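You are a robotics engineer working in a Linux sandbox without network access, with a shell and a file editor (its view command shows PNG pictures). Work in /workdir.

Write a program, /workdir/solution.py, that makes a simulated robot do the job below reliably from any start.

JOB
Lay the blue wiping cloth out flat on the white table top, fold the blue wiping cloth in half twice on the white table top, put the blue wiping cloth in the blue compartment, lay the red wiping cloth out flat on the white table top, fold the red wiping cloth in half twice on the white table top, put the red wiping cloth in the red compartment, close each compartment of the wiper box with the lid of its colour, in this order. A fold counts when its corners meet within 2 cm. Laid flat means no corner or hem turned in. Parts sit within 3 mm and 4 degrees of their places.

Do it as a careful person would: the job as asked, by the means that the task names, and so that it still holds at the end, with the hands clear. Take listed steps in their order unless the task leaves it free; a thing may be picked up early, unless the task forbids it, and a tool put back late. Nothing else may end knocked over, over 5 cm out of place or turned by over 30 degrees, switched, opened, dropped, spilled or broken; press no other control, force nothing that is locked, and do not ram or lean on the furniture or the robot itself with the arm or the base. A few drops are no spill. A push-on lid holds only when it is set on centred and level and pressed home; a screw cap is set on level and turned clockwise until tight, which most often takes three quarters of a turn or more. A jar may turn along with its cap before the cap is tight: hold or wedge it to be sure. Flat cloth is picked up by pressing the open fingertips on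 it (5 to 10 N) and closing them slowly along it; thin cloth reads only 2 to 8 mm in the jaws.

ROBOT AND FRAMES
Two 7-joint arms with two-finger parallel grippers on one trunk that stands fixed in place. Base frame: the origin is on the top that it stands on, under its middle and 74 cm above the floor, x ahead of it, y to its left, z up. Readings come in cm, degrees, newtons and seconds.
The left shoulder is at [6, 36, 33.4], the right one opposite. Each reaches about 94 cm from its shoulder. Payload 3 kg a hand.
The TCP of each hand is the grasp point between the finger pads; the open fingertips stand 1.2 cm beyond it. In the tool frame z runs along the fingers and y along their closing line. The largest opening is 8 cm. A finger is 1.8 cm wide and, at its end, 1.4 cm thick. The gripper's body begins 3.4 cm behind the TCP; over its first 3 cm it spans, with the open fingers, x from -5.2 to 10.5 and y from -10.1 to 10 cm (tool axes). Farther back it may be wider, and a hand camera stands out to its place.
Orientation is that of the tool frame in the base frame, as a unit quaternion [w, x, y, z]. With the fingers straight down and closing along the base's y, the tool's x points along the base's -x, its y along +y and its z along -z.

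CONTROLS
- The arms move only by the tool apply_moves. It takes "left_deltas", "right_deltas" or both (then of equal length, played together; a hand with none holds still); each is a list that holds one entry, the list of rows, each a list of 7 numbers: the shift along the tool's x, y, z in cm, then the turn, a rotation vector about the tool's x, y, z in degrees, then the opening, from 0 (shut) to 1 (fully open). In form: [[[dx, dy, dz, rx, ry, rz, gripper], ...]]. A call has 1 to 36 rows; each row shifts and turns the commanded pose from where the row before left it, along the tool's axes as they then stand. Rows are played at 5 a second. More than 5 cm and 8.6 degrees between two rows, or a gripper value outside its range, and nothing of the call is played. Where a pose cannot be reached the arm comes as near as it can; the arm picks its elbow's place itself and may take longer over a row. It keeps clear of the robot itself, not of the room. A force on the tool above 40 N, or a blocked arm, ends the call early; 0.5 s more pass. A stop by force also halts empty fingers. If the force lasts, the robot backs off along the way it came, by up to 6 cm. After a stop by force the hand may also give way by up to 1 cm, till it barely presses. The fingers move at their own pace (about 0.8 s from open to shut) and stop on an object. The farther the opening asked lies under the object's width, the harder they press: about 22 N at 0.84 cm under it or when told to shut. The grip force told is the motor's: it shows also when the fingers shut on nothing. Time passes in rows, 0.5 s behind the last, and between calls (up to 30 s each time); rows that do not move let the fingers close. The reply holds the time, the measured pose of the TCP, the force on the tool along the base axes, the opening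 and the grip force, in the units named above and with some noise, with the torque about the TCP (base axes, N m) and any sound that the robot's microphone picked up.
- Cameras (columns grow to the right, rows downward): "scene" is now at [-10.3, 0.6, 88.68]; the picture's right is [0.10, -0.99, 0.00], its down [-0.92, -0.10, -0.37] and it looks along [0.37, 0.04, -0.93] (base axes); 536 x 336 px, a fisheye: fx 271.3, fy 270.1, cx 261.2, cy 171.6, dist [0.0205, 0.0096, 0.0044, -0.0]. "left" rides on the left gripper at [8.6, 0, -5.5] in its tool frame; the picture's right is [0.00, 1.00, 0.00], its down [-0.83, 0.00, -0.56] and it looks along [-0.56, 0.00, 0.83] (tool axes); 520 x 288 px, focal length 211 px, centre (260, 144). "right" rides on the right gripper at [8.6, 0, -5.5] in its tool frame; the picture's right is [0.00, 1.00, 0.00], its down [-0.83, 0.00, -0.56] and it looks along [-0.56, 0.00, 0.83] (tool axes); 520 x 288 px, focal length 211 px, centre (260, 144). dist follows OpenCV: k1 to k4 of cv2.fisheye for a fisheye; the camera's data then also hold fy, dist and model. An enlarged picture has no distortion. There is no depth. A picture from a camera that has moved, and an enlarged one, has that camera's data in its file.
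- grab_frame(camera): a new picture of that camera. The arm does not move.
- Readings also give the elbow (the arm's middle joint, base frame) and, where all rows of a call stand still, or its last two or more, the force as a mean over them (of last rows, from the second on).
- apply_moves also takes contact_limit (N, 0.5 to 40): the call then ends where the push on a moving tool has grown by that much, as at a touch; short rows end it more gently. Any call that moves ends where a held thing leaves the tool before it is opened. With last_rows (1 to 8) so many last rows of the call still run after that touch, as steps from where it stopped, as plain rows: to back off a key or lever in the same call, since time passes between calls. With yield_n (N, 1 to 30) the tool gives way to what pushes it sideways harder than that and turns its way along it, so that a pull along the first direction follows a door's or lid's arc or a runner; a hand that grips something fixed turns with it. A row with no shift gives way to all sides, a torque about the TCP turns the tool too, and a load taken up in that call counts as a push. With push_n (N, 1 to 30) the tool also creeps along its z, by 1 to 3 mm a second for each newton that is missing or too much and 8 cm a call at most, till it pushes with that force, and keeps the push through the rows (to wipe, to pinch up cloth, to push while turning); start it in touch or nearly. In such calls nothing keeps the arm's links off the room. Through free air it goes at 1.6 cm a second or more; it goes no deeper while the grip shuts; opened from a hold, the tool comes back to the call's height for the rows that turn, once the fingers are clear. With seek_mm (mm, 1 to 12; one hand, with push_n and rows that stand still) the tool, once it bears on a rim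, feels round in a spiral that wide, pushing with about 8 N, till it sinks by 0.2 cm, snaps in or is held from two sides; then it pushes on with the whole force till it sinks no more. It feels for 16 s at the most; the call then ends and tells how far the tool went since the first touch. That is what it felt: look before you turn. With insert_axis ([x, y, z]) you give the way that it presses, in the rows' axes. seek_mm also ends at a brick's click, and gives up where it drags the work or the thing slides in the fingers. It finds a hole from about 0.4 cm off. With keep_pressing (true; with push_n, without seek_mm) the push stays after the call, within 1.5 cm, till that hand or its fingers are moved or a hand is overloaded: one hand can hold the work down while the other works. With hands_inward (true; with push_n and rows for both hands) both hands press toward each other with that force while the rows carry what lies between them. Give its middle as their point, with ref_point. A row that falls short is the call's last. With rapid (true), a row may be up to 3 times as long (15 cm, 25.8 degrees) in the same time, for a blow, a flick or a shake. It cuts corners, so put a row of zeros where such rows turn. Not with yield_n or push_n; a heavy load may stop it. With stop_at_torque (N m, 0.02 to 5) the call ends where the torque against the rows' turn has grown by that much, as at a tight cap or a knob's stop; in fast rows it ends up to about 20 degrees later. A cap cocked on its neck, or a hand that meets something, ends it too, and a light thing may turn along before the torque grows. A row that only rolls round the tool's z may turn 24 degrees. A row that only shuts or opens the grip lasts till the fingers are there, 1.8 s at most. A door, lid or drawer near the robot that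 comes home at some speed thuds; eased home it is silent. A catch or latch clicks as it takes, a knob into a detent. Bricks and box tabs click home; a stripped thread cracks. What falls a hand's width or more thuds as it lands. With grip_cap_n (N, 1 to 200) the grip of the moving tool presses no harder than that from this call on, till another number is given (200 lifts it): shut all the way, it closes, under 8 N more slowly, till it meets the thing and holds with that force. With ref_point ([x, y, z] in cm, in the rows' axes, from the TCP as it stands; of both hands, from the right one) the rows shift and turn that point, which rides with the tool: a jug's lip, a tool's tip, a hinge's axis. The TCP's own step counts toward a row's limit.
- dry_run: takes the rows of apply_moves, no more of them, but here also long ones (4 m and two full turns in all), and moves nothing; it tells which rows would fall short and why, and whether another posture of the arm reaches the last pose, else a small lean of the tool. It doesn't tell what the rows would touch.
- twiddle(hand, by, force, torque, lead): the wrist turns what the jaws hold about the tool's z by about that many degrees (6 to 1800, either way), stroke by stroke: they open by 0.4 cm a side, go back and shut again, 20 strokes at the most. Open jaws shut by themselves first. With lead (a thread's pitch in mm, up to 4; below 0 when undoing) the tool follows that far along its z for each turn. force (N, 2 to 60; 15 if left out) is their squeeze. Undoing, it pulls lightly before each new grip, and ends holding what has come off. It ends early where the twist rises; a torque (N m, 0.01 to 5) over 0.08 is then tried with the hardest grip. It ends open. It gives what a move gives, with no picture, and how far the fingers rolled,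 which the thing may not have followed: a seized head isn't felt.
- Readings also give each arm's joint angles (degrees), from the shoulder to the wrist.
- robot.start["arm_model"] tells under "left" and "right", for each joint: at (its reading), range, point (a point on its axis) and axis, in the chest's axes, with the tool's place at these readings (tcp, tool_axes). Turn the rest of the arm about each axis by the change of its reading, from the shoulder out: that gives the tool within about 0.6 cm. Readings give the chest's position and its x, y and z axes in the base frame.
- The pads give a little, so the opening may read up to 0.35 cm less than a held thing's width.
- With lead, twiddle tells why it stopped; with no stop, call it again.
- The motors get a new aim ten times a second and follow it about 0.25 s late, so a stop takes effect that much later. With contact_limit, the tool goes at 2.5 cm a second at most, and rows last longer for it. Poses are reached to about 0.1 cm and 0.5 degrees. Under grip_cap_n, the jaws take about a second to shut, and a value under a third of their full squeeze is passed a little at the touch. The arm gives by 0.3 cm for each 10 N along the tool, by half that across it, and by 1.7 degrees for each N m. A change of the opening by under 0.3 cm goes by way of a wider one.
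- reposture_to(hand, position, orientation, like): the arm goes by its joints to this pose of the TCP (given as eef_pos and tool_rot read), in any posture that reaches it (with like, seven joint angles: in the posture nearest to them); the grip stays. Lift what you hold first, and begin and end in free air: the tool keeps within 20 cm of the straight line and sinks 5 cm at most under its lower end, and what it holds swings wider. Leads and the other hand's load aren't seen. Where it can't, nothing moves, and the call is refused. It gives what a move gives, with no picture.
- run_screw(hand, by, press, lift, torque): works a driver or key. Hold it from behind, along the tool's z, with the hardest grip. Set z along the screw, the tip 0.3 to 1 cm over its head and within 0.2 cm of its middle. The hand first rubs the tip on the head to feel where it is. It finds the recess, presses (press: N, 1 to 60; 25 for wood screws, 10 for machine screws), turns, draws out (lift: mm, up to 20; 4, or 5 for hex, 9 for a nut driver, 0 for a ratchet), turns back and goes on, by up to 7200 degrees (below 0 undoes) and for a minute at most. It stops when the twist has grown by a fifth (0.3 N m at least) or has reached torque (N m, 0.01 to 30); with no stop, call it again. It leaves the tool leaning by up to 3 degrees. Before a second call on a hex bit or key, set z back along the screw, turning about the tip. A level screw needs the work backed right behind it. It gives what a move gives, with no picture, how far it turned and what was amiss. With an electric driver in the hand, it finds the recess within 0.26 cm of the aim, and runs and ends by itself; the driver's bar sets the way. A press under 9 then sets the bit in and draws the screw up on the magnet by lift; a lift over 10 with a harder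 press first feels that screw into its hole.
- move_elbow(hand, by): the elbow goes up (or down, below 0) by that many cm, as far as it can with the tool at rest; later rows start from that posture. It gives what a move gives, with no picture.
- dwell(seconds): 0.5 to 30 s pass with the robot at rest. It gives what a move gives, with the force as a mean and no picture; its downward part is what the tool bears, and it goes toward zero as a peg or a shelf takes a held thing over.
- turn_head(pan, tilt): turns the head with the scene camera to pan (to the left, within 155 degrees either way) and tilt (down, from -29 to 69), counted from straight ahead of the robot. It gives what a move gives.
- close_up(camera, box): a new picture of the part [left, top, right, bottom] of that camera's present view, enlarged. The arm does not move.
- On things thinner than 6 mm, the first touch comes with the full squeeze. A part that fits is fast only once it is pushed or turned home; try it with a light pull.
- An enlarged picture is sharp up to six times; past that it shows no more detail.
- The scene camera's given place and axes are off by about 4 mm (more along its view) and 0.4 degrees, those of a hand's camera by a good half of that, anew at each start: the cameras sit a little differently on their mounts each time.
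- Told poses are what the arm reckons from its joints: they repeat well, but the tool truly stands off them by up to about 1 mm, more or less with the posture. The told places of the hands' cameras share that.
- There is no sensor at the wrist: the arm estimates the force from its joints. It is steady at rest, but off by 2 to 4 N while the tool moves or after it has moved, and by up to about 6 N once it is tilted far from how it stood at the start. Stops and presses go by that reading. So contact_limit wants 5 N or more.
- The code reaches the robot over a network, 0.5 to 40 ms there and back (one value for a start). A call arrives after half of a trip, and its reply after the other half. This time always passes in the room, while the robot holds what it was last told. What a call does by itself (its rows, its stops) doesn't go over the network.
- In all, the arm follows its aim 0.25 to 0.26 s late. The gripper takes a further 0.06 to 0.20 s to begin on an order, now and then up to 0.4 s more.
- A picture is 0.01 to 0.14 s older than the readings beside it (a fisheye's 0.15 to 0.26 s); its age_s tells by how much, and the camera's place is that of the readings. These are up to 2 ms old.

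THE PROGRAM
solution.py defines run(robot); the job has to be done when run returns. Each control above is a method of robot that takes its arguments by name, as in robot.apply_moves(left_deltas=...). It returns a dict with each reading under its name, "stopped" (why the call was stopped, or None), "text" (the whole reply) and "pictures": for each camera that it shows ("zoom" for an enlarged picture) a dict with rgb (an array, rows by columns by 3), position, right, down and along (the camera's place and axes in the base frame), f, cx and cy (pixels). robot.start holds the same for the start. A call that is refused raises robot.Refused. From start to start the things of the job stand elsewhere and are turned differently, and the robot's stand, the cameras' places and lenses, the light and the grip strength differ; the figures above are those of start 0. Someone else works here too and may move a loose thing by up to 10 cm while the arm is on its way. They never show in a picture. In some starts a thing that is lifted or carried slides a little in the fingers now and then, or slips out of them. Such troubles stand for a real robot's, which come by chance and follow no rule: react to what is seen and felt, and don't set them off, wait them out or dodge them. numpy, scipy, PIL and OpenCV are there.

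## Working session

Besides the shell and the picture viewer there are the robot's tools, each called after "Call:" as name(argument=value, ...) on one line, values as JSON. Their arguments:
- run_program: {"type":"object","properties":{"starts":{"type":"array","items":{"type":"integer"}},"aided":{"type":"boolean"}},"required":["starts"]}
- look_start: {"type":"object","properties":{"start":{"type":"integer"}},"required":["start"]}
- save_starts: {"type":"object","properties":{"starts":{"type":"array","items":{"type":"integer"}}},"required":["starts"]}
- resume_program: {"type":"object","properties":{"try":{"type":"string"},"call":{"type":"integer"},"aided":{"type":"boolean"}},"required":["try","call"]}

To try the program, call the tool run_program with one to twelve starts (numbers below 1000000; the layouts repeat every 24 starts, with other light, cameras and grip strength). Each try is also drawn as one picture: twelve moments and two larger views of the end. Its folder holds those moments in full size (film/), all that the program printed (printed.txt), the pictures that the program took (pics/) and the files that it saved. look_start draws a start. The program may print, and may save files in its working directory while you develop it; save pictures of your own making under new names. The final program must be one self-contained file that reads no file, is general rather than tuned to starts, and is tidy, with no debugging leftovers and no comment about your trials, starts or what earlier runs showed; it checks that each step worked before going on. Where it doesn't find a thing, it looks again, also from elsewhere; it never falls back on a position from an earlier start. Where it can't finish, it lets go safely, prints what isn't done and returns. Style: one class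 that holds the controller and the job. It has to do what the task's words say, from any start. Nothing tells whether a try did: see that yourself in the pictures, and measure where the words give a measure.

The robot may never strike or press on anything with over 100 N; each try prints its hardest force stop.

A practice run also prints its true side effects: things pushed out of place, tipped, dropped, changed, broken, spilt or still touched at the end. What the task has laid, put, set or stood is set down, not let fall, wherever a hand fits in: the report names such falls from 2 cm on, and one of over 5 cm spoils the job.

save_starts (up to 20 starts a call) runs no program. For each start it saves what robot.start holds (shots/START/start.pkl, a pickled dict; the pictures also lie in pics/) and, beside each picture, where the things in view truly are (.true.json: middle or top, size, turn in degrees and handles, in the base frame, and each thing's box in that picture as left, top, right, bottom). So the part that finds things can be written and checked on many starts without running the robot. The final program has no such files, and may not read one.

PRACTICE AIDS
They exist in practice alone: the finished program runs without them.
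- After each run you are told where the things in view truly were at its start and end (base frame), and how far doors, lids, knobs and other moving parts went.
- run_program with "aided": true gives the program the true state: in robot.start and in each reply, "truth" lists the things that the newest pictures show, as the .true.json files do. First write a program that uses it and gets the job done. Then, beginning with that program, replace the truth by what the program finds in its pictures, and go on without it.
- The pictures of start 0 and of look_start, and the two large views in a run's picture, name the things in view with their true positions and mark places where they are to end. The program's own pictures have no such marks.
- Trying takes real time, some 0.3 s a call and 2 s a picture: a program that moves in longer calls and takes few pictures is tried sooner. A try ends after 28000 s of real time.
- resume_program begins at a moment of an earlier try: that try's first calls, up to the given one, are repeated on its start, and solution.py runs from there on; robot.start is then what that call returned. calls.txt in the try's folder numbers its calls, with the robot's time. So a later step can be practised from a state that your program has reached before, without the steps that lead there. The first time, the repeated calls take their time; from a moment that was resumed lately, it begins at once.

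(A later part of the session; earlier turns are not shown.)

View /workdir/view/a.png

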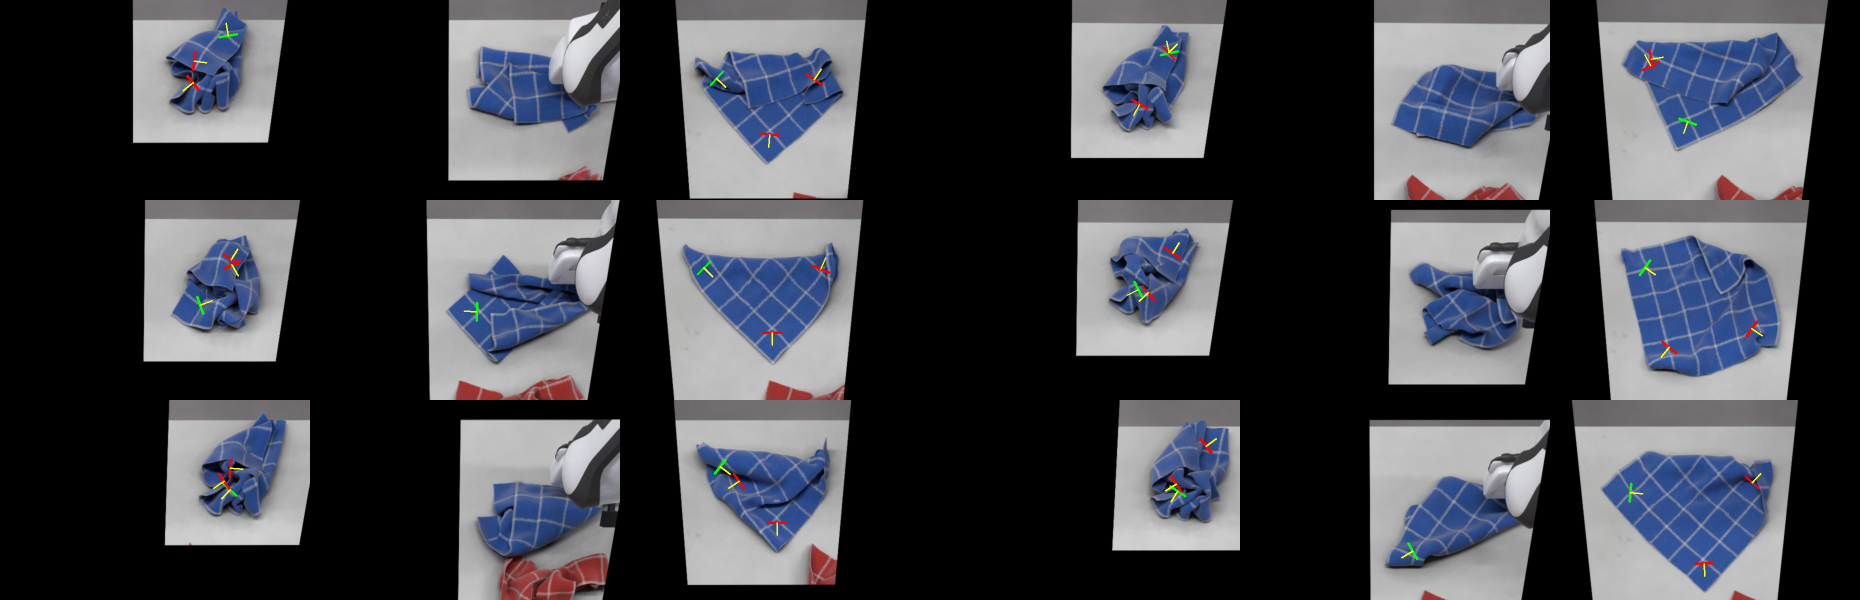

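```bash
cd /workdir && ls && wc -l core.py dev.py && cat core.py
```

```text
base.py
core.py
dev.py
exp.py
old
pics
runs
shots
solution.py
start0
tools
view
  843 core.py
   76 dev.py
  919 total
"""Flatten, fold and stow two wiping cloths, then close the wiper box with its two lids."""
from itertools import chain, product
from types import SimpleNamespace

import cv2
import numpy as np
from scipy.spatial.transform import Rotation

HANDS = ("right", "left")
COLOURS = ("blue", "red")
SIDE = {"right": -1, "left": 1}
SHOULDER = {"right": np.array([6.0, -36.0]), "left": np.array([6.0, 36.0])}
PARK = {"right": (53, -44), "left": (47, 62)}
REST_POSTURE = [-15, 10, 0, 135, 0, 35, -105]
AHEAD, LEFT = np.eye(2)
CLOTH, CELL = 30.0, 5.0         # side of a cloth and of one square of its check, cm
OPENING, RIM, PITCH = 18.4, 5.0, 19.6       # a compartment: inner side, wall height, distance to the other one
LID, LID_TOP, PLUG = 19.0, 0.95, 0.7        # a lid: side, height of its plate, depth of the plug under it
TOUCH = 1.4                     # height of the TCP when the fingertips meet one layer of cloth
EMPTY = 0.08                    # shut jaws that read less than this hold nothing
# The way of the fingertips that lays a hanging cloth out: distance before the end, and height.
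LAY = ((31, 29), (26, 26.5), (20, 21.3), (13, 14.8), (7.5, 8.8), (3.7, 3.6), (2, 1.1), (0, 1.1))
# The same for a cloth that hangs doubled: distance before the end, height of the TCP, and lean.
FOLD_LAY = ((25, 16, 10), (18, 13.8, 15), (12, 10.3, 20), (7, 6.3, 25), (4, 3.8, 25), (2, 2.6, 25), (0, 2.6, 25))
# The way of the TCP that lays a folded cloth into a compartment: distance past its middle, and height.
STOW_LAY = ((-25, 5), (-18, 5), (-11.5, 10.5), (-7, 10.5), (-1, 8.5), (6, 5.8), (5.2, 3.2))


def unit(vector):
    return np.asarray(vector, float) / (np.linalg.norm(vector) + 1e-9)


def across(vector):
    return np.array([-vector[1], vector[0]])


def bearing(vector):
    return np.degrees(np.arctan2(vector[1], vector[0]))


def heading(degrees):
    return np.array([np.cos(np.radians(degrees)), np.sin(np.radians(degrees))])


def nearest_turn(angle, to, period):
    return (angle - to + period / 2) % period - period / 2 + to


def disc(size):
    return cv2.getStructuringElement(cv2.MORPH_ELLIPSE, (int(size) | 1, int(size) | 1))


def pose(xy=(np.nan, np.nan), z=np.nan, yaw=np.nan, lean=(np.nan, np.nan), gap=np.nan):
    """A waypoint; what is left out stays as it is. lean tips the wrist that way, in degrees."""
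    return np.array([*xy, z, yaw, *lean, gap], float)


def attitude(waypoint):
    """The tool's orientation at a waypoint: fingers down, turned by yaw, then leant."""
    return (Rotation.from_rotvec([-waypoint[5], waypoint[4], 0], degrees=True)
            * Rotation.from_euler("z", waypoint[3], degrees=True) * Rotation.from_quat([0, 1, 0, 0]))


class WiperJob:
    """The controller of the robot and the job that it does."""

    def __init__(self, robot):
        self.robot = robot
        self.state = dict(robot.start)
        self.aim = {hand: pose(yaw=0, gap=8) for hand in HANDS}
        for hand in HANDS:
            self.adopt_pose(hand)
        self.scene = None                   # the newest picture of the scene camera
        self.scene_shift = np.zeros(2)      # error of the scene camera on the table, from the hand cameras
        self.hand_error = np.zeros(3)       # error of the left hand's camera along its own axes
        self.seats = {}                     # where each compartment was last seen
        self.table_end = None               # x of the far edge of the table
        self.spine = AHEAD                  # the way that the second fold of the cloth points
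        self.chance = np.random.default_rng(0)      # varies the choice among pinches that are about as good

    @property
    def box_side(self):
        """y of the box wall that faces the cloths."""
        return min(seat.middle[1] for seat in self.seats.values()) - PITCH / 2

    @property
    def lane(self):
        """y of the middle of the place where cloths are worked."""
        return self.box_side - 31

    # ------------------------------------------------------------------ motion

    def call(self, control, **arguments):
        reply = getattr(self.robot, control)(**arguments)
        self.state.update(reply)
        return reply

    def position(self, hand):
        return np.array(self.state[hand + "_eef_pos"], float)

    def width(self, hand):
        return self.state[hand + "_gripper_width"]

    def adopt_pose(self, hand):
        """Take the measured pose as the one that the next rows start from."""
        turn = Rotation.from_quat(np.roll(self.state[hand + "_tool_rot"], -1))
        up = turn.apply([0, 0, -1])
        lean = unit(up[:2]) * np.degrees(np.arccos(min(1.0, up[2])))
        upright = Rotation.from_rotvec([lean[1], -lean[0], 0], degrees=True) * turn
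        yaw = nearest_turn(bearing(upright.apply([-1, 0, 0])), self.aim[hand][3], 360)
        place = self.position(hand)
        self.aim[hand] = pose(place[:2], place[2], yaw, lean, self.aim[hand][6])

    def move(self, paths, step=4.8, hold=0, **options):
        """Lead the hands through their waypoints in step with each other; tell whether they arrived."""
        tracks = {hand: [self.aim[hand]] for hand in paths}
        for index in range(max(map(len, paths.values()))):
            goals, count = {}, 1
            for hand, path in paths.items():
                last, goal = tracks[hand][-1], path[min(index, len(path) - 1)]
                goals[hand] = np.where(np.isnan(goal), last, goal)
                change = goals[hand] - last
                count = max(count, np.linalg.norm(change[:3]) / step, np.linalg.norm(change[3:6]) / 7.5)
            for hand, track in tracks.items():
                track.extend(np.linspace(track[-1], goals[hand], int(np.ceil(count)) + 1)[1:])
        tracks = {hand: np.array(track + track[-1:] * hold) for hand, track in tracks.items()}
        while True:
            done, stopped = self.play({hand: track[:37] for hand, track in tracks.items()}, options)
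            tracks = {hand: track[done:] for hand, track in tracks.items()}
            if stopped and "left the tool" in stopped and self.holding(paths):
                return self.move(tracks, step, **options)       # only a spare pleat has slid out of the jaws
            if stopped or all(len(track) == 1 for track in tracks.values()):
                return not stopped

    def play(self, tracks, options):
        """Play one call's worth of poses; give the number of rows done, and the reason if they ended short."""
        rows = {hand + "_deltas": [[[*attitude(a).inv().apply(b[:3] - a[:3]).tolist(),
                                     *(attitude(a).inv() * attitude(b)).as_rotvec(degrees=True).tolist(),
                                     float(np.clip(b[6] / 8, 0, 1))] for a, b in zip(track, track[1:])]]
                for hand, track in tracks.items()}
        stopped = self.call("apply_moves", **rows, **options)["stopped"]
        errors = {hand: np.linalg.norm(track[:, :3] - self.position(hand), axis=1) for hand, track in tracks.items()}
        error = np.max(list(errors.values()), 0)
        done = 1 + int(np.argmin(error[1:])) if stopped else len(error) - 1
        for hand, track in tracks.items():
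            self.aim[hand] = track[done]
            if stopped or errors[hand][-1] > 1.5:
                self.adopt_pose(hand)
        return done, stopped or ("fell short" if error[-1] > 1.5 else None)

    @staticmethod
    def easy_lean(hand, xy):
        """Near its own shoulder an arm reaches the table only with the wrist leant outward."""
        outward = xy - SHOULDER[hand]
        return unit(outward) * np.clip(2.5 * (33 - np.linalg.norm(outward)), 0, 38)

    def arc(self, hand, goal, clear):
        """Waypoints that lift a hand to a clear height and swing it round its shoulder to the goal."""
        start = self.aim[hand].copy()
        start[2] = max(start[2], clear)
        goal = np.where(np.isnan(goal), start, goal)
        first, last = start[:2] - SHOULDER[hand], goal[:2] - SHOULDER[hand]
        shares = np.linspace(0, 1, 2 + int(abs(bearing(last) - bearing(first)) // 25))
        path = [start + share * (goal - start) for share in shares]
        for share, point in zip(shares, path):
            reach = np.interp(share, [0, 1], [np.linalg.norm(first), np.linalg.norm(last)])
            point[:2] = SHOULDER[hand] + reach * heading(np.interp(share, [0, 1], [bearing(first), bearing(last)]))
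        return path

    def travel(self, goals, clear=10):
        return self.move({hand: self.arc(hand, goal, clear) for hand, goal in goals.items()})

    def park(self):
        """Take both open hands out of the scene camera's way, with the elbows in their rest posture."""
        self.let_go()
        goals = {hand: pose(PARK[hand], 17, -90 * SIDE[hand], (0, 0), 4) for hand in HANDS}
        away = {hand: goal for hand, goal in goals.items() if np.abs(self.aim[hand] - goal).max() > 1}
        if away:
            self.travel(away)
        for hand, goal in goals.items():
            astray = np.linalg.norm(self.position(hand) - goal[:3]) > 2
            if astray or abs(self.state[hand + "_joint angles"][2]) > 20:
                try:
                    self.call("reposture_to", hand=hand, position=goal[:3].tolist(),
                              orientation=np.roll(attitude(goal).as_quat(), 1).tolist(), like=REST_POSTURE)
                    self.aim[hand] = goal
                    self.adopt_pose(hand)
                except self.robot.Refused:
                    self.travel({hand: goal}, clear=20)

    # ------------------------------------------------------------------ pictures

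    @staticmethod
    def project(camera, points):
        rays = np.asarray(points, float) - camera["position"]
        x, y, z = rays @ camera["right"], rays @ camera["down"], rays @ camera["along"]
        if camera.get("model") == "fisheye":
            radius = np.hypot(x, y) + 1e-9
            angle = np.arctan2(radius, z)
            scale = angle * np.polyval([*camera["dist"][::-1], 1], angle ** 2) / radius
        else:
            scale = 1 / np.maximum(z, 1e-3)
        return np.stack([camera["cx"] + camera["f"] * x * scale,
                         camera["cy"] + camera.get("fy", camera["f"]) * y * scale], -1)

    def picture(self, name):
        camera = dict(self.call("grab_frame", camera=name)["pictures"][name])
        if name == "left":
            camera["position"] = camera["position"] + self.hand_error @ [camera[k] for k in ("right", "down", "along")]
        return camera

    def top_view(self, camera, low, high, scale, height=0.2, shift=(0, 0)):
        """The picture drawn onto a level plane; columns run along x and rows along y, scale a cm."""
        x, y = np.meshgrid(*(np.arange(low[k], high[k], 1 / scale) - shift[k] for k in (0, 1)))
        pixels = self.project(camera, np.stack([x, y, np.full_like(x, height)], -1)).astype(np.float32)
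        image = cv2.remap(np.ascontiguousarray(camera["rgb"]), pixels, None, cv2.INTER_LINEAR)
        image = cv2.GaussianBlur(image.astype(np.float32), (0, 0), 0.07 * scale)
        bright = image.max(2)
        table = (bright - image.min(2) < 0.25 * bright) & (bright > 30)
        white = np.median(image[table & (bright >= np.median(bright[table]))], 0) if table.any() else 160
        return SimpleNamespace(image=image / white, low=np.asarray(low, float), scale=scale, height=height)

    @staticmethod
    def tint(view, colour):
        """How blue or how red each pixel is, whatever its brightness."""
        red, green, blue = np.moveaxis(view.image, 2, 0)
        strong, weak = (blue, red) if colour == "blue" else (red, np.maximum(green, blue))
        return (strong - weak) / (strong + weak + 0.1)

    def painted(self, view, colour, least):
        """Where a view has at least that much of the colour, with lettering and thin lines closed over."""
        mask = (self.tint(view, colour) > least).astype(np.uint8)
        mask = cv2.morphologyEx(mask, cv2.MORPH_CLOSE, disc(1.1 * view.scale))
        return cv2.morphologyEx(mask, cv2.MORPH_OPEN, disc(1.5 * view.scale))

    @staticmethod
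    def sample(view, layer, points):
        """A layer of a view at these points of the table; zero outside of the view."""
        x, y = np.moveaxis(np.round((points - view.low) * view.scale).astype(int), -1, 0)
        inside = (x >= 0) & (y >= 0) & (x < layer.shape[1]) & (y < layer.shape[0])
        return layer[y * inside, x * inside] * inside

    @staticmethod
    def outlines(view, mask, least):
        """The outlines, in cm, of the patches of a mask that cover at least that area; largest first."""
        contours = cv2.findContours(mask.astype(np.uint8), cv2.RETR_EXTERNAL, cv2.CHAIN_APPROX_NONE)[0]
        outlines = [(contour[:, 0] / view.scale + view.low).astype(np.float32) for contour in contours]
        return sorted((line for line in outlines if cv2.contourArea(line) >= least), key=cv2.contourArea, reverse=True)

    def survey(self):
        """Take a scene picture; find the box and the far edge of the table in it, which bound the work place."""
        self.scene = self.picture("scene")
        view = self.top_view(self.scene, (5, 10), (70, 80), 3, 0.4, self.scene_shift)
        blues, reds = ([np.percentile(line, 90, axis=0) - OPENING / 2 + 0.2
                        for line in self.outlines(view, self.painted(view, colour, 0.3), 120)] for colour in COLOURS)
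        pairs = [pair for pair in product(blues, reds) if np.linalg.norm(pair[0] - pair[1] - PITCH * AHEAD) < 5]
        if not pairs:
            return False
        if not self.seats or all(np.linalg.norm(self.seats[colour].middle - middle) > 2.5
                                 for colour, middle in zip(COLOURS, pairs[0])):
            self.seats = {colour: SimpleNamespace(middle=middle, angle=0.0) for colour, middle in zip(COLOURS, pairs[0])}
        if self.table_end is None:
            view = self.top_view(self.scene, (50, self.lane - 20), (75, self.lane + 25), 4, height=0)
            bright = np.median(view.image.mean(2), 0)
            self.table_end = 50 + (np.argmax(bright[:-4] - bright[4:]) + 2) / 4
        return True

    # ------------------------------------------------------------------ seeing cloth

    def mark_cloth(self, view, colour):
        """Add to a view where the cloth is, and where it is without the white lines of its check."""
        tint = self.tint(view, colour)
        view.mask = cv2.morphologyEx((tint > 0.2).astype(np.uint8), cv2.MORPH_CLOSE, disc(1.1 * view.scale))
        plain = (tint > 0.2) & (tint > 0.72 * cv2.morphologyEx(tint, cv2.MORPH_CLOSE, disc(1.3 * view.scale)))
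        view.plain = cv2.morphologyEx(plain.astype(np.uint8), cv2.MORPH_OPEN, disc(0.7 * view.scale))
        return view

    def rough_outline(self, colour):
        view = self.top_view(self.scene, (5, -60), (self.table_end + 5, self.box_side - 0.5), 3, shift=self.scene_shift)
< truncated lines 296-599 >
...loth)
        nearly_flat = bool(self.rectangle(cloth, (6, 6)))
        plan = max(plans, key=lambda plan: plan.worth + 12 * nearly_flat * plan.flips
                   + 6 * (1 + misses + nearly_flat) * self.chance.random())
        return self.pinch(plan.grasps, cloth) and self.spread(splay=plan.splay, aside=plan.aside)

    def fold(self, cloth, middle, crease, reach, gap, thickness, end, way):
        """Lift the cloth by both ends of its middle line and lay the two hanging halves down together."""
        crease = crease * np.sign(crease[1])
        splay = np.clip(2 * (21 - 2 * reach), 0, 15)
        grasps = {hand: self.grasp_pose(hand, middle + reach * SIDE[hand] * crease, across(crease),
                                        bearing(crease) - 90 - 90 * SIDE[hand], splay * SIDE[hand] * crease, gap)
                  for hand in HANDS}
        lay = [(before, max(z, 2.6 + 2 * thickness), lean, 0) for before, z, lean in FOLD_LAY]
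        leave = [(-ahead, z + 2 * thickness, lean, 3.2) for ahead, z, lean in ((0.5, 2.6, 25), (3, 2.4, 10), (7, 2.3, 0))]
        return (all(grasp is not None for grasp in grasps.values()) and self.pinch(grasps, cloth, thickness)
                and self.carry_pair(end - lay[0][0] * way, 17, way, 10, splay)
                and self.move(self.pair_paths(end, way, lay, splay), step=2)
                and self.move(self.pair_paths(end, way, leave, splay), step=1.5))

    def fold_across(self, cloth):
        square = self.rectangle(cloth, (6, 6))
        crease = max(square.axes, key=lambda axis: abs(axis[1]))
        return self.fold(cloth, square.middle, crease, 13.2, 4, 0, np.array([self.table_end - 16, self.lane + 7]), heading(50))

    def fold_again(self, cloth):
        strip = self.rectangle(cloth, (6, 3))
        self.spine = AHEAD
        end = np.array([self.table_end - 7, self.lane])
        return self.fold(cloth, strip.middle, strip.axes[1], 6.2, self.gap2, 0.2, end, self.spine)

    def stow(self, cloth):
        """Take the folded cloth by its spine and draw it, always borne from below, over the wall into its compartment."""
        seat = self.find_seat(cloth.colour)
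        if not seat:
            return False
        pad = self.rectangle(cloth, (3, 3))
        spine = max(*pad.axes, *-pad.axes, key=lambda axis: axis @ self.spine)
        lean = np.linalg.norm(self.easy_lean("left", seat.middle))
        grasp = self.grasp_pose("left", pad.middle + 7.2 * spine, spine, bearing(spine) - 90, -lean * across(spine), 4.8)
        if grasp is None or not self.pinch({"left": grasp}, cloth, 0.4 + lean / 100, draw=-2.4 * spine):
            return False
        way = across(heading(seat.angle))
        turn = [pose(pad.middle + 5.5 * heading(yaw + 90) + 8 * share * way, 5, yaw, lean * heading(yaw))
                for share, yaw in np.linspace((0, grasp[3]), (1, seat.angle), 5)]
        arrived = self.move({"left": turn + [pose(seat.middle + ahead * way, z) for ahead, z in STOW_LAY]}, step=1.6)
        self.spine = heading(self.aim["left"][3] + 90)
        return arrived and self.move({"left": [pose(gap=2.5), pose(), pose(z=12)]}, step=1.5)

    def lies_stowed(self, colour):
        """Whether the rim of the compartment is clear and the check of the folded cloth lies even within it."""
        guess = self.seats[colour]
        camera = self.look_down(guess.middle)
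        seat = self.read_seat(camera, guess)
        if not seat or seat.seen < 0.8:
            return False
        view = self.mark_cloth(self.top_view(camera, seat.middle - 10, seat.middle + 10, 10, 1.4), colour)
        lines = [np.roll([side, along], k) for k in (0, 1) for side in (-2.5, 2.5) for along in np.linspace(-6, 6, 25)]
        plain = cv2.erode(view.plain, disc(7))
        return any(np.linalg.norm(middle - seat.middle) < 3 and self.sample(view, plain, middle + lines @ facet.axes).mean() < 0.15
                   for facet in self.facets(view) for middle in facet.middles)

    def fetch_back(self, colour):
        """Lift a cloth that has come undone out of its compartment and bring it back to the work place."""
        seat = self.seats[colour]
        lean = np.linalg.norm(self.easy_lean("left", seat.middle))
        spot = seat.middle - 2 * self.chance.random() * LEFT
        grasp = pose(spot, 12, seat.angle - 40, 1.2 * lean * heading(seat.angle - 40), 6)
        if self.pinch({"left": grasp}, thickness=0.5 + lean / 100):
            self.move({"left": [pose(z=15), pose(spot + 8 * AHEAD, 40, lean=(20, 0)),
                                pose((self.table_end - 20, self.lane), lean=(0, 0))]}, step=2.5)

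    # ------------------------------------------------------------------ box and lids

    def fit_square(self, view, layer, middle, angle, side, edges=(0, 90, 180, 270)):
        """Settle a square onto the edges where a layer falls off outward; None unless they are all there."""
        turns, alongs = (grid.ravel() for grid in np.meshgrid(edges, np.linspace(-7, 7, 11), indexing="ij"))
        for reach in (2.5, 1.0, 0.5):
            outward, sideways = heading(angle + turns).T, heading(angle + turns + 90).T
            depths = np.arange(-reach, reach, 0.025)
            points = middle + (side / 2 + depths[:, None, None]) * outward + alongs[:, None] * sideways
            profiles = np.mean([self.sample(view, layer, points + slide * sideways) for slide in np.arange(-0.6, 0.7, 0.1)], 0)
            falls = profiles[:-8] - profiles[8:]
            offsets = depths[falls.argmax(0) + 4]
            effects = np.c_[outward, -np.radians(alongs), np.full(len(turns), 0.5)]
            change = np.zeros(4)
            for tolerance in (2, 1, 0.5, 0.25, 0.12, 0.06, 0.06):
                weights = 1 / np.hypot(tolerance, offsets - effects @ change)
                change = np.linalg.lstsq(effects * weights[:, None], offsets * weights, rcond=None)[0]
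            middle, angle, side = middle + change[:2], angle + change[2], side + change[3]
        seen = (np.abs(offsets - effects @ change) < 0.2) & (falls.max(0) > 0.04)
        seen = seen.reshape(len(edges), -1).mean(1).min()
        return SimpleNamespace(middle=middle, angle=angle, side=side, seen=seen) if seen > 0.5 else None

    def look_down(self, xy, z=21, yaw=0):
        """A picture of the left hand's camera from straight above that point."""
        self.move({"left": self.arc("left", pose(xy + 4 * heading(yaw), z, yaw, 34 * heading(yaw), 8), 15)}, hold=2)
        return self.picture("left")

    def read_seat(self, camera, guess):
        """The opening of a compartment, which is darker than its rim."""
        view = self.top_view(camera, guess.middle - 14, guess.middle + 14, 20, RIM)
        seat = self.fit_square(view, -view.image.min(2), guess.middle, guess.angle, OPENING)
        return seat if seat and abs(seat.side - OPENING) < 0.6 else None

    def squares_in_sight(self, camera, colour, height):
        """Rough places of the squares of that colour: a lid, turned as its dark handle is, or a compartment."""
        view = self.top_view(camera, (0, self.lane + 10), (self.table_end + 10, self.lane + 100), 5, height)
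        bright, tint = view.image.max(2), self.tint(view, colour)
        centre = (np.argwhere(disc(51)) - 25) / 5
        squares = []
        for outline in self.outlines(view, self.painted(view, colour, 0.15), 150):
            middle, sides, angle = cv2.minAreaRect(outline)
            levels = self.sample(view, bright, middle + centre)
            handle = centre[(levels < 0.8 * np.median(levels)) & (self.sample(view, tint, middle + centre) < 0.12)]
            has_handle = len(handle) > 80
            bar = bearing(np.linalg.eigh(np.cov(handle.T))[1][:, 1]) if has_handle else 0
            if 16 < min(sides) and max(sides) < 25:
                squares.append(SimpleNamespace(middle=np.array(middle), angle=nearest_turn(angle, bar, 90),
                                               side=np.mean(sides), has_handle=has_handle))
        return squares

    def search(self, colour, has_handle):
        """Look over the box and what lies beside it, from one place after the other."""
        for x, y in ((36, 24), (28, 38), (46, 36), (36, 8)):
            camera = self.look_down(np.array([x, self.box_side + y]), 38)
            yield from (square for square in self.squares_in_sight(camera, colour, 1) if square.has_handle == has_handle)

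    def find_seat(self, colour):
        """The exact place of an open compartment, or None."""
        for guess in chain([self.seats[colour]], self.search(colour, False)):
            seat = self.read_seat(self.look_down(guess.middle), guess)
            if seat:
                self.seats[colour] = seat
                return seat
        return None

    def calibrate(self):
        """See one compartment from opposite turns of the hand: what differs is the error of its camera."""
        seat = self.find_seat("blue")
        cameras = [self.look_down(seat.middle, yaw=yaw) for yaw in (90, -90)] if seat else []
        seen = [self.read_seat(camera, seat) for camera in cameras]
        if seen and all(seen):
            error = (seen[1].middle - seen[0].middle) / 2
            nearer = (cameras[0]["position"][2] - RIM) * (1 - 2 * OPENING / (seen[0].side + seen[1].side))
            self.hand_error += [error @ cameras[0]["right"][:2], error @ cameras[0]["down"][:2], nearer]

    def read_lid(self, camera, colour, guess, height, edges=(0, 90, 180, 270)):
        """The exact place of a lid, with the height of its plate from how large it looks."""
        view = self.top_view(camera, guess.middle - 15, guess.middle + 15, 20, height)
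        chroma = view.image[..., 2 * (colour == "blue")] - view.image[..., 1]
        lid = self.fit_square(view, chroma, guess.middle, guess.angle, guess.side, edges)
        if lid:
            place = camera["position"] + (np.r_[lid.middle, height] - camera["position"]) * LID / lid.side
            lid.middle, lid.top, lid.colour = place[:2], place[2], colour
        return lid

    def find_lid(self, colour, near=None):
        """A lid as seen from straight above it, or None."""
        for guess in chain(filter(None, [near]), self.search(colour, True)):
            above = guess.middle
            for _ in range(3):
                camera = self.look_down(above)
                lids = [square for square in self.squares_in_sight(camera, colour, 3) if square.has_handle]
                if not lids:
                    break
                lid = self.read_lid(camera, colour, lids[0], 3)
                if lid and np.linalg.norm(lid.middle - above) < 3:
                    return lid
                above = lids[0].middle
        return None

    @staticmethod
    def lid_grip(place, top, gap):
        """The pose on the handle of a lid at that place; the wrist leans along the handle, away from the shoulder."""
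        yaw = nearest_turn(place.angle, bearing(place.middle - SHOULDER["left"]) - 5, 180)
        return pose(place.middle, top + 1.95, yaw, 28 * heading(yaw), gap)

    def held_lid(self, colour):
        """Where the lid in the hand is, by the three edges that the hand's camera sees; None if it is not there."""
        aim = self.aim["left"]
        guess = SimpleNamespace(middle=aim[:2], angle=aim[3], side=LID)
        if not 1 < self.width("left") < 2.5:
            return None
        return self.read_lid(self.picture("left"), colour, guess, aim[2] - 1.95, edges=(90, 180, 270))

    def move_lid(self, lid, place, top):
        """Take a lid by its handle, trim it over that place, press it down there lightly and let it go."""
        if (self.travel({"left": self.lid_grip(lid, lid.top + 5, 5)}, 15)
                and self.move({"left": [self.lid_grip(lid, lid.top, 5)]}, step=2, contact_limit=12)
                and self.move({"left": [pose(gap=0)]}) and self.held_lid(lid.colour)):
            self.move({"left": self.arc("left", self.lid_grip(place, RIM + 4, 0), RIM + 6.5)}, step=2.5)
            self.move({"left": [self.lid_grip(place, top + 2, 0)]}, step=1.5, hold=1, contact_limit=12)
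            held = self.held_lid(lid.colour)
            trim = place.middle - held.middle if held else 0
            self.move({"left": [pose(place.middle + trim, top + 3.4), pose(z=top + 1.55)]}, step=0.25, contact_limit=10)
        self.move({"left": [pose(gap=5), pose(), pose(z=15)]}, step=2.5)

    def close(self, colour):
        """Set the lid on its compartment until it is seen to sit there, centred and home."""
        seat, lid, resting = None, None, None
        for _ in range(8):
            if not lid or lid.top < 3:
                seat = self.find_seat(colour)
            lid = seat and self.find_lid(colour, lid)
            if not lid:
                return False
            if lid.top < 3 or not resting:
                resting, place, top = resting or lid, seat, RIM + LID_TOP - PLUG
            else:
                place, top = resting, LID_TOP
            self.move_lid(lid, place, top)
            lid = self.find_lid(colour, place)
            if lid and np.linalg.norm(lid.middle - seat.middle) < 0.25 and lid.top < RIM + LID_TOP - PLUG + 0.2:
                return True
        return False

    # ------------------------------------------------------------------ the job

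    def put_away(self, colour, other):
        """Look at the cloth and take the step that its shape calls for, until it lies in its compartment."""
        misses, clearings, stroked = 0, 0, False
        for _ in range(self.rounds):
            self.park()
            cloth = self.find_cloth(colour)
            if not cloth:
                if misses > 3:
                    return False
                self.fetch_back(colour)
                misses += 1
                continue
            if other and clearings < 4 and self.clear_work_place(other, cloth):
                clearings += 1
                continue
            layers = self.layers(cloth) if misses < 3 else 0
            square = self.rectangle(cloth, (6, 6))
            stroked = bool(square) and not layers and not stroked and self.stroke(square)
            if stroked:
                continue
            if layers == 4:
                worked = self.stow(cloth)
                if worked and self.lies_stowed(colour):
                    return True
            elif layers:
                worked = self.fold_across(cloth) if layers == 1 else self.fold_again(cloth)
            else:
                worked = self.smooth(cloth, misses % 4)
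            misses = 0 if worked else misses + 1
        return False

    def run(self):
        self.call("turn_head", pan=0, tilt=58)
        self.park()
        self.survey()
        self.calibrate()
        self.put_away("blue", "red") and self.put_away("red", None) and self.close("blue") and self.close("red")
        self.park()


def run(robot):
    WiperJob(robot).run()
```

```bash
cd /workdir && cat dev.py && cat tools/ed.py tools/lg.sh tools/ov.py tools/off.py tools/setrun.py
```

```text
import time, pickle, os, traceback
def R(x, n=1):
    return str(np.round(np.asarray(x, float), n).tolist()).replace(' ', '')
class Dev(WiperJob):
    rounds = 14
    def __init__(s, robot):
        s.lf = open('log.txt', 'w'); s.t0 = time.time(); s.n = 0; s.k = 0; s.truth = {}
        if 'left_eef_pos' not in robot.start: robot.start.update(robot.dwell(seconds=0.5))
        super().__init__(robot)
    def log(s, *a): print('[%d %.0f|%.0f]' % (s.k, s.state['time_s'], time.time() - s.t0), *a, file=s.lf, flush=True)
    def call(s, control, **a):
        s.k += 1
        try: r = super().call(control, **a)
        except s.robot.Refused as e: s.log('>> REFUSED', control, e); raise
        if isinstance(r.get('truth'), list): s.truth.update({t['name']: t for t in r['truth']})
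        if control in ('apply_moves', 'reposture_to'):
            for h in HANDS:
                if h + '_deltas' in a or a.get('hand') == h:
                    s.log(control[:3], h[0], R(r[h + '_eef_pos'], 2), 'F', R(r[h + '_wrist_force'], 0), 'w', r[h + '_gripper_width'], 'q', R(r[h + '_joint angles'], 0).replace('.0', ''))
            if r['stopped']: s.log('>> STOP', r['stopped'][:90])
            for l in r['text'].split('\n'):
                if 'reach' in l or 'sound' in l or 'heard' in l: s.log('>> !', l[:200])
        return r
    def tru(s, colour):
        t = s.truth.get(colour + ' wiping cloth')
        if not t: return ''
        c = np.array(t['own_corners']); d = np.sort(np.linalg.norm(c[:, None] - c, axis=2), 1)
        return 'open %.2f top %.1f pair %.1f all %.1f %s' % (t['lies_open'], t['top_z'], d[:, 1].max(), d.max(), R(c))
    def save(s, view, name, marks=()):
        im = np.clip(view.image * 190, 0, 255).astype(np.uint8)
        for p, c in marks: cv2.circle(im, tuple(int(v) for v in (np.asarray(p)[:2] - view.low) * view.scale), 4, c, -1)
        s.n += 1; cv2.imwrite('v%02d_%s.png' % (s.n, name), im.transpose(1, 0, 2)[::-1, ::-1, ::-1])
    def find_cloth(s, colour):
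        c = super().find_cloth(colour)
        if c:
            t = s.truth.get(colour + ' wiping cloth')
            s.save(c, 'c%d' % s.k, [(m, (0, 255, 0)) for f in c.facets for m in f.middles] + [(p, (255, 0, 255)) for p in (t['own_corners'] if t else [])])
            q = [(k, s.rectangle(c, k)) for k in ((6, 6), (6, 3), (3, 3))]
            s.log('>> see v%02d' % s.n, 'area %.0f' % c.area, [len(f.cells) for f in c.facets], *['%s lack %.1f exc %.1f' % (k, r.lack, r.excess) for k, r in q if r], s.tru(colour))
        return c
    def cloth_shift(s, hand, cloth):
        r = super().cloth_shift(hand, cloth); s.log('> shift', hand, R(r[1]), '%.2f' % r[0]); return r
    def pinch(s, grasps, *a, **k):
        r = super().pinch(grasps, *a, **k); s.log('>> pinch', r, *['%s %s w%.2f' % (h[0], R(g[[0, 1, 3]], 0).replace('.0', ''), s.width(h)) for h, g in grasps.items()]); return r
    def survey(s):
        r = super().survey(); s.log('> survey' if r else '> NO survey', s.seats and s.box_side, s.table_end); return r
    def tt(s, n):
        t = s.truth.get(n); return '%s %s yaw %s tilt %s' % (n, R(t.get('centre', t.get('top'))), t['yaw'], t.get('tilt')) if t else ''
    def read_seat(s, camera, guess):
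        r = super().read_seat(camera, guess); s.log('>> seat', r and R([*r.middle, r.angle, r.side], 2), s.tt('wiper box')); return r
    def read_lid(s, camera, colour, *a, **k):
        r = super().read_lid(camera, colour, *a, **k); s.log('>> lid', r and R([*r.middle, r.angle, r.top], 2), s.tt(colour + ' lid'), s.tt('wiper box')); return r
    def calibrate(s):
        super().calibrate(); s.log('>> calib', R(s.hand_error, 2))
    def lies_stowed(s, colour):
        r = super().lies_stowed(colour)
        s.save(s.top_view(s.state['pictures']['left'], s.seats[colour].middle - 13, s.seats[colour].middle + 13, 10, 1.2), 'box%d' % s.k); s.log('>> inbox', r, s.tru(colour))
        return r
    def stroke(s, q): s.log('>> stroke'); return super().stroke(q)
    def fetch_back(s, c): s.log('>> fetch'); return super().fetch_back(c)
    def fold_again(s, c):
        s.gap2 = (5, 6)[int(time.time() * 1000) % 2]; s.log('>> fold2 gap', s.gap2); return super().fold_again(c)
    def layers(s, cloth):
        r = super().layers(cloth); s.log('>> layers' if r else 'layers', r); return r
    film = False
    def snap(s, h):
        u = s.project(s.scene, s.position(h) - [0, 4, 3]); z = s.call('close_up', camera='scene', box=[int(u[0] - 50), int(u[1] - 42), int(u[0] + 50), int(u[1] + 42)])['pictures']['zoom']
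        s.n += 1; cv2.imwrite('z%02d.png' % s.n, z['rgb'][:, :, ::-1]); s.log('>> held', R(s.position(h)), s.width(h), s.tru(s.film))
    def move(s, paths, *a, **k):
        r = super().move(paths, *a, **k)
        h = list(paths)[-1]
        if s.film and s.aim[h][6] < 1 and len(paths[h]) > 1: s.snap(h)
        return r
def run(robot):
    Dev(robot).run()
import re
class Src:
    def __init__(s,f='/workdir/core.py'): s.f=f; s.t=open(f).read()
    def rep(s,a,b):
        assert s.t.count(a)==1,(s.t.count(a),a); s.t=s.t.replace(a,b)
    def span(s,name):
        m=re.search(r'(    @\w+\n)?    def %s\(.*?\n(?=\n(    @|    def |    # ---|\n)|\Z)'%name,s.t,re.S); assert m,name; return m.span()
    def method(s,name,text):
        a,b=s.span(name); s.t=s.t[:a]+(text.strip('\n')+'\n'+s.t[b:] if text else s.t[b+1:])
    def after(s,name,text):
        a,b=s.span(name); s.t=s.t[:b]+'\n'+text.strip('\n')+'\n'+s.t[b:]
    def save(s):
        open(s.f,'w').write(s.t); t=open('/workdir/core.py').read()+open('/workdir/dev.py').read(); compile(t,'solution.py','exec'); open('/workdir/solution.py','w').write(t)
# lg.sh RUN [pattern] [width] [starts..]
R=$1; P=${2:->>}; W=${3:-190}; shift 3 2>/dev/null && L="$@" || L=""
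if [ -z "$L" ]; then D=$(ls -dv /workdir/runs/${R}_*); else D=$(for s in $L; do echo /workdir/runs/${R}_start$s; done); fi
for d in $D; do echo "== $(basename $d)"; grep -E "$P" $d/log.txt | sed 's/stopped in//; s/out of reach, approached as far as the arm can//; s/; the commanded.*//; s/ (the reading.*//; s/|[0-9]*\] >*/]/' | cut -c1-$W; done
#!/usr/bin/env python3
# ov.py RUN [cell px] [first] [last] [starts..]: rows of saved views per start
import sys,glob,cv2,numpy as np,os,re
run=sys.argv[1]; S=int(sys.argv[2]) if len(sys.argv)>2 else 190
a=int(sys.argv[3]) if len(sys.argv)>3 else 0; b=int(sys.argv[4]) if len(sys.argv)>4 else 99
ds=sorted(glob.glob(f'/workdir/runs/{run}_*'),key=lambda d:int(d.split('start')[1]))
if len(sys.argv)>5: ds=[d for d in ds if d.split('start')[1] in sys.argv[5:]]
rows=[]; C=1900//S
for d in ds:
    r=[]
    for f in sorted(glob.glob(d+'/v*.png'))[a:b]:
        im=cv2.imread(f); k=min(S/max(im.shape[:2]),S/300); im=cv2.resize(im,None,fx=k,fy=k,interpolation=cv2.INTER_AREA)[:S,:S]
        c=np.full((S,S,3),90,np.uint8); c[:im.shape[0],:im.shape[1]]=im
        cv2.putText(c,d.split('start')[1]+' '+os.path.basename(f)[:-4],(2,11),0,0.38,(0,0,0),2); cv2.putText(c,d.split('start')[1]+' '+os.path.basename(f)[:-4],(2,11),0,0.38,(0,255,255),1); r.append(c)
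    for i in range(0,len(r),C): rows.append(np.hstack(r[i:i+C]))
W=max(r.shape[1] for r in rows)
cv2.imwrite('/workdir/view/a.png',np.vstack([np.pad(r,((0,2),(0,W-r.shape[1]),(0,0))) for r in rows]))
import sys; sys.path.insert(0,'/workdir')
import json, importlib, core
from core import *
def load(f):
    c=json.load(open(f[:-4]+'.json')); c={k:(np.array(v) if isinstance(v,list) else v) for k,v in c.items()}
    c['rgb']=cv2.imread(f)[:,:,::-1].copy(); return c
J=WiperJob.__new__(WiperJob); J.scene_shift=np.zeros(2); J.table_end=62; J.chance=np.random.default_rng(0); J.seats={c:SimpleNamespace(middle=np.array([x,39.]),angle=0.) for c,x in zip(COLOURS,(48.3,28.7))}
def show(view): return np.clip(view.image*190,0,255).astype(np.uint8)[:,:,::-1].copy()
def up(im): return np.ascontiguousarray(im.transpose(1,0,2)[::-1,::-1])
import glob
def cloth_at(run,n,colour='blue'):
    """n-th close-up (1-based) of a run"""
    f=sorted(glob.glob(f'/workdir/runs/{run}/pics/*_zoom.png'),key=lambda f:int(f.split('/')[-1].split('_')[0]))[n-1]
    return J.read_cloth(J.top_view(load(f),(15,-35),(66,27),10),colour)
import sys; sys.path.insert(0,'/workdir/tools'); from ed import *
d=Src('/workdir/dev.py'); d.t=d.t[:d.t.index('def run(robot)')]+sys.stdin.read(); d.save()
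```

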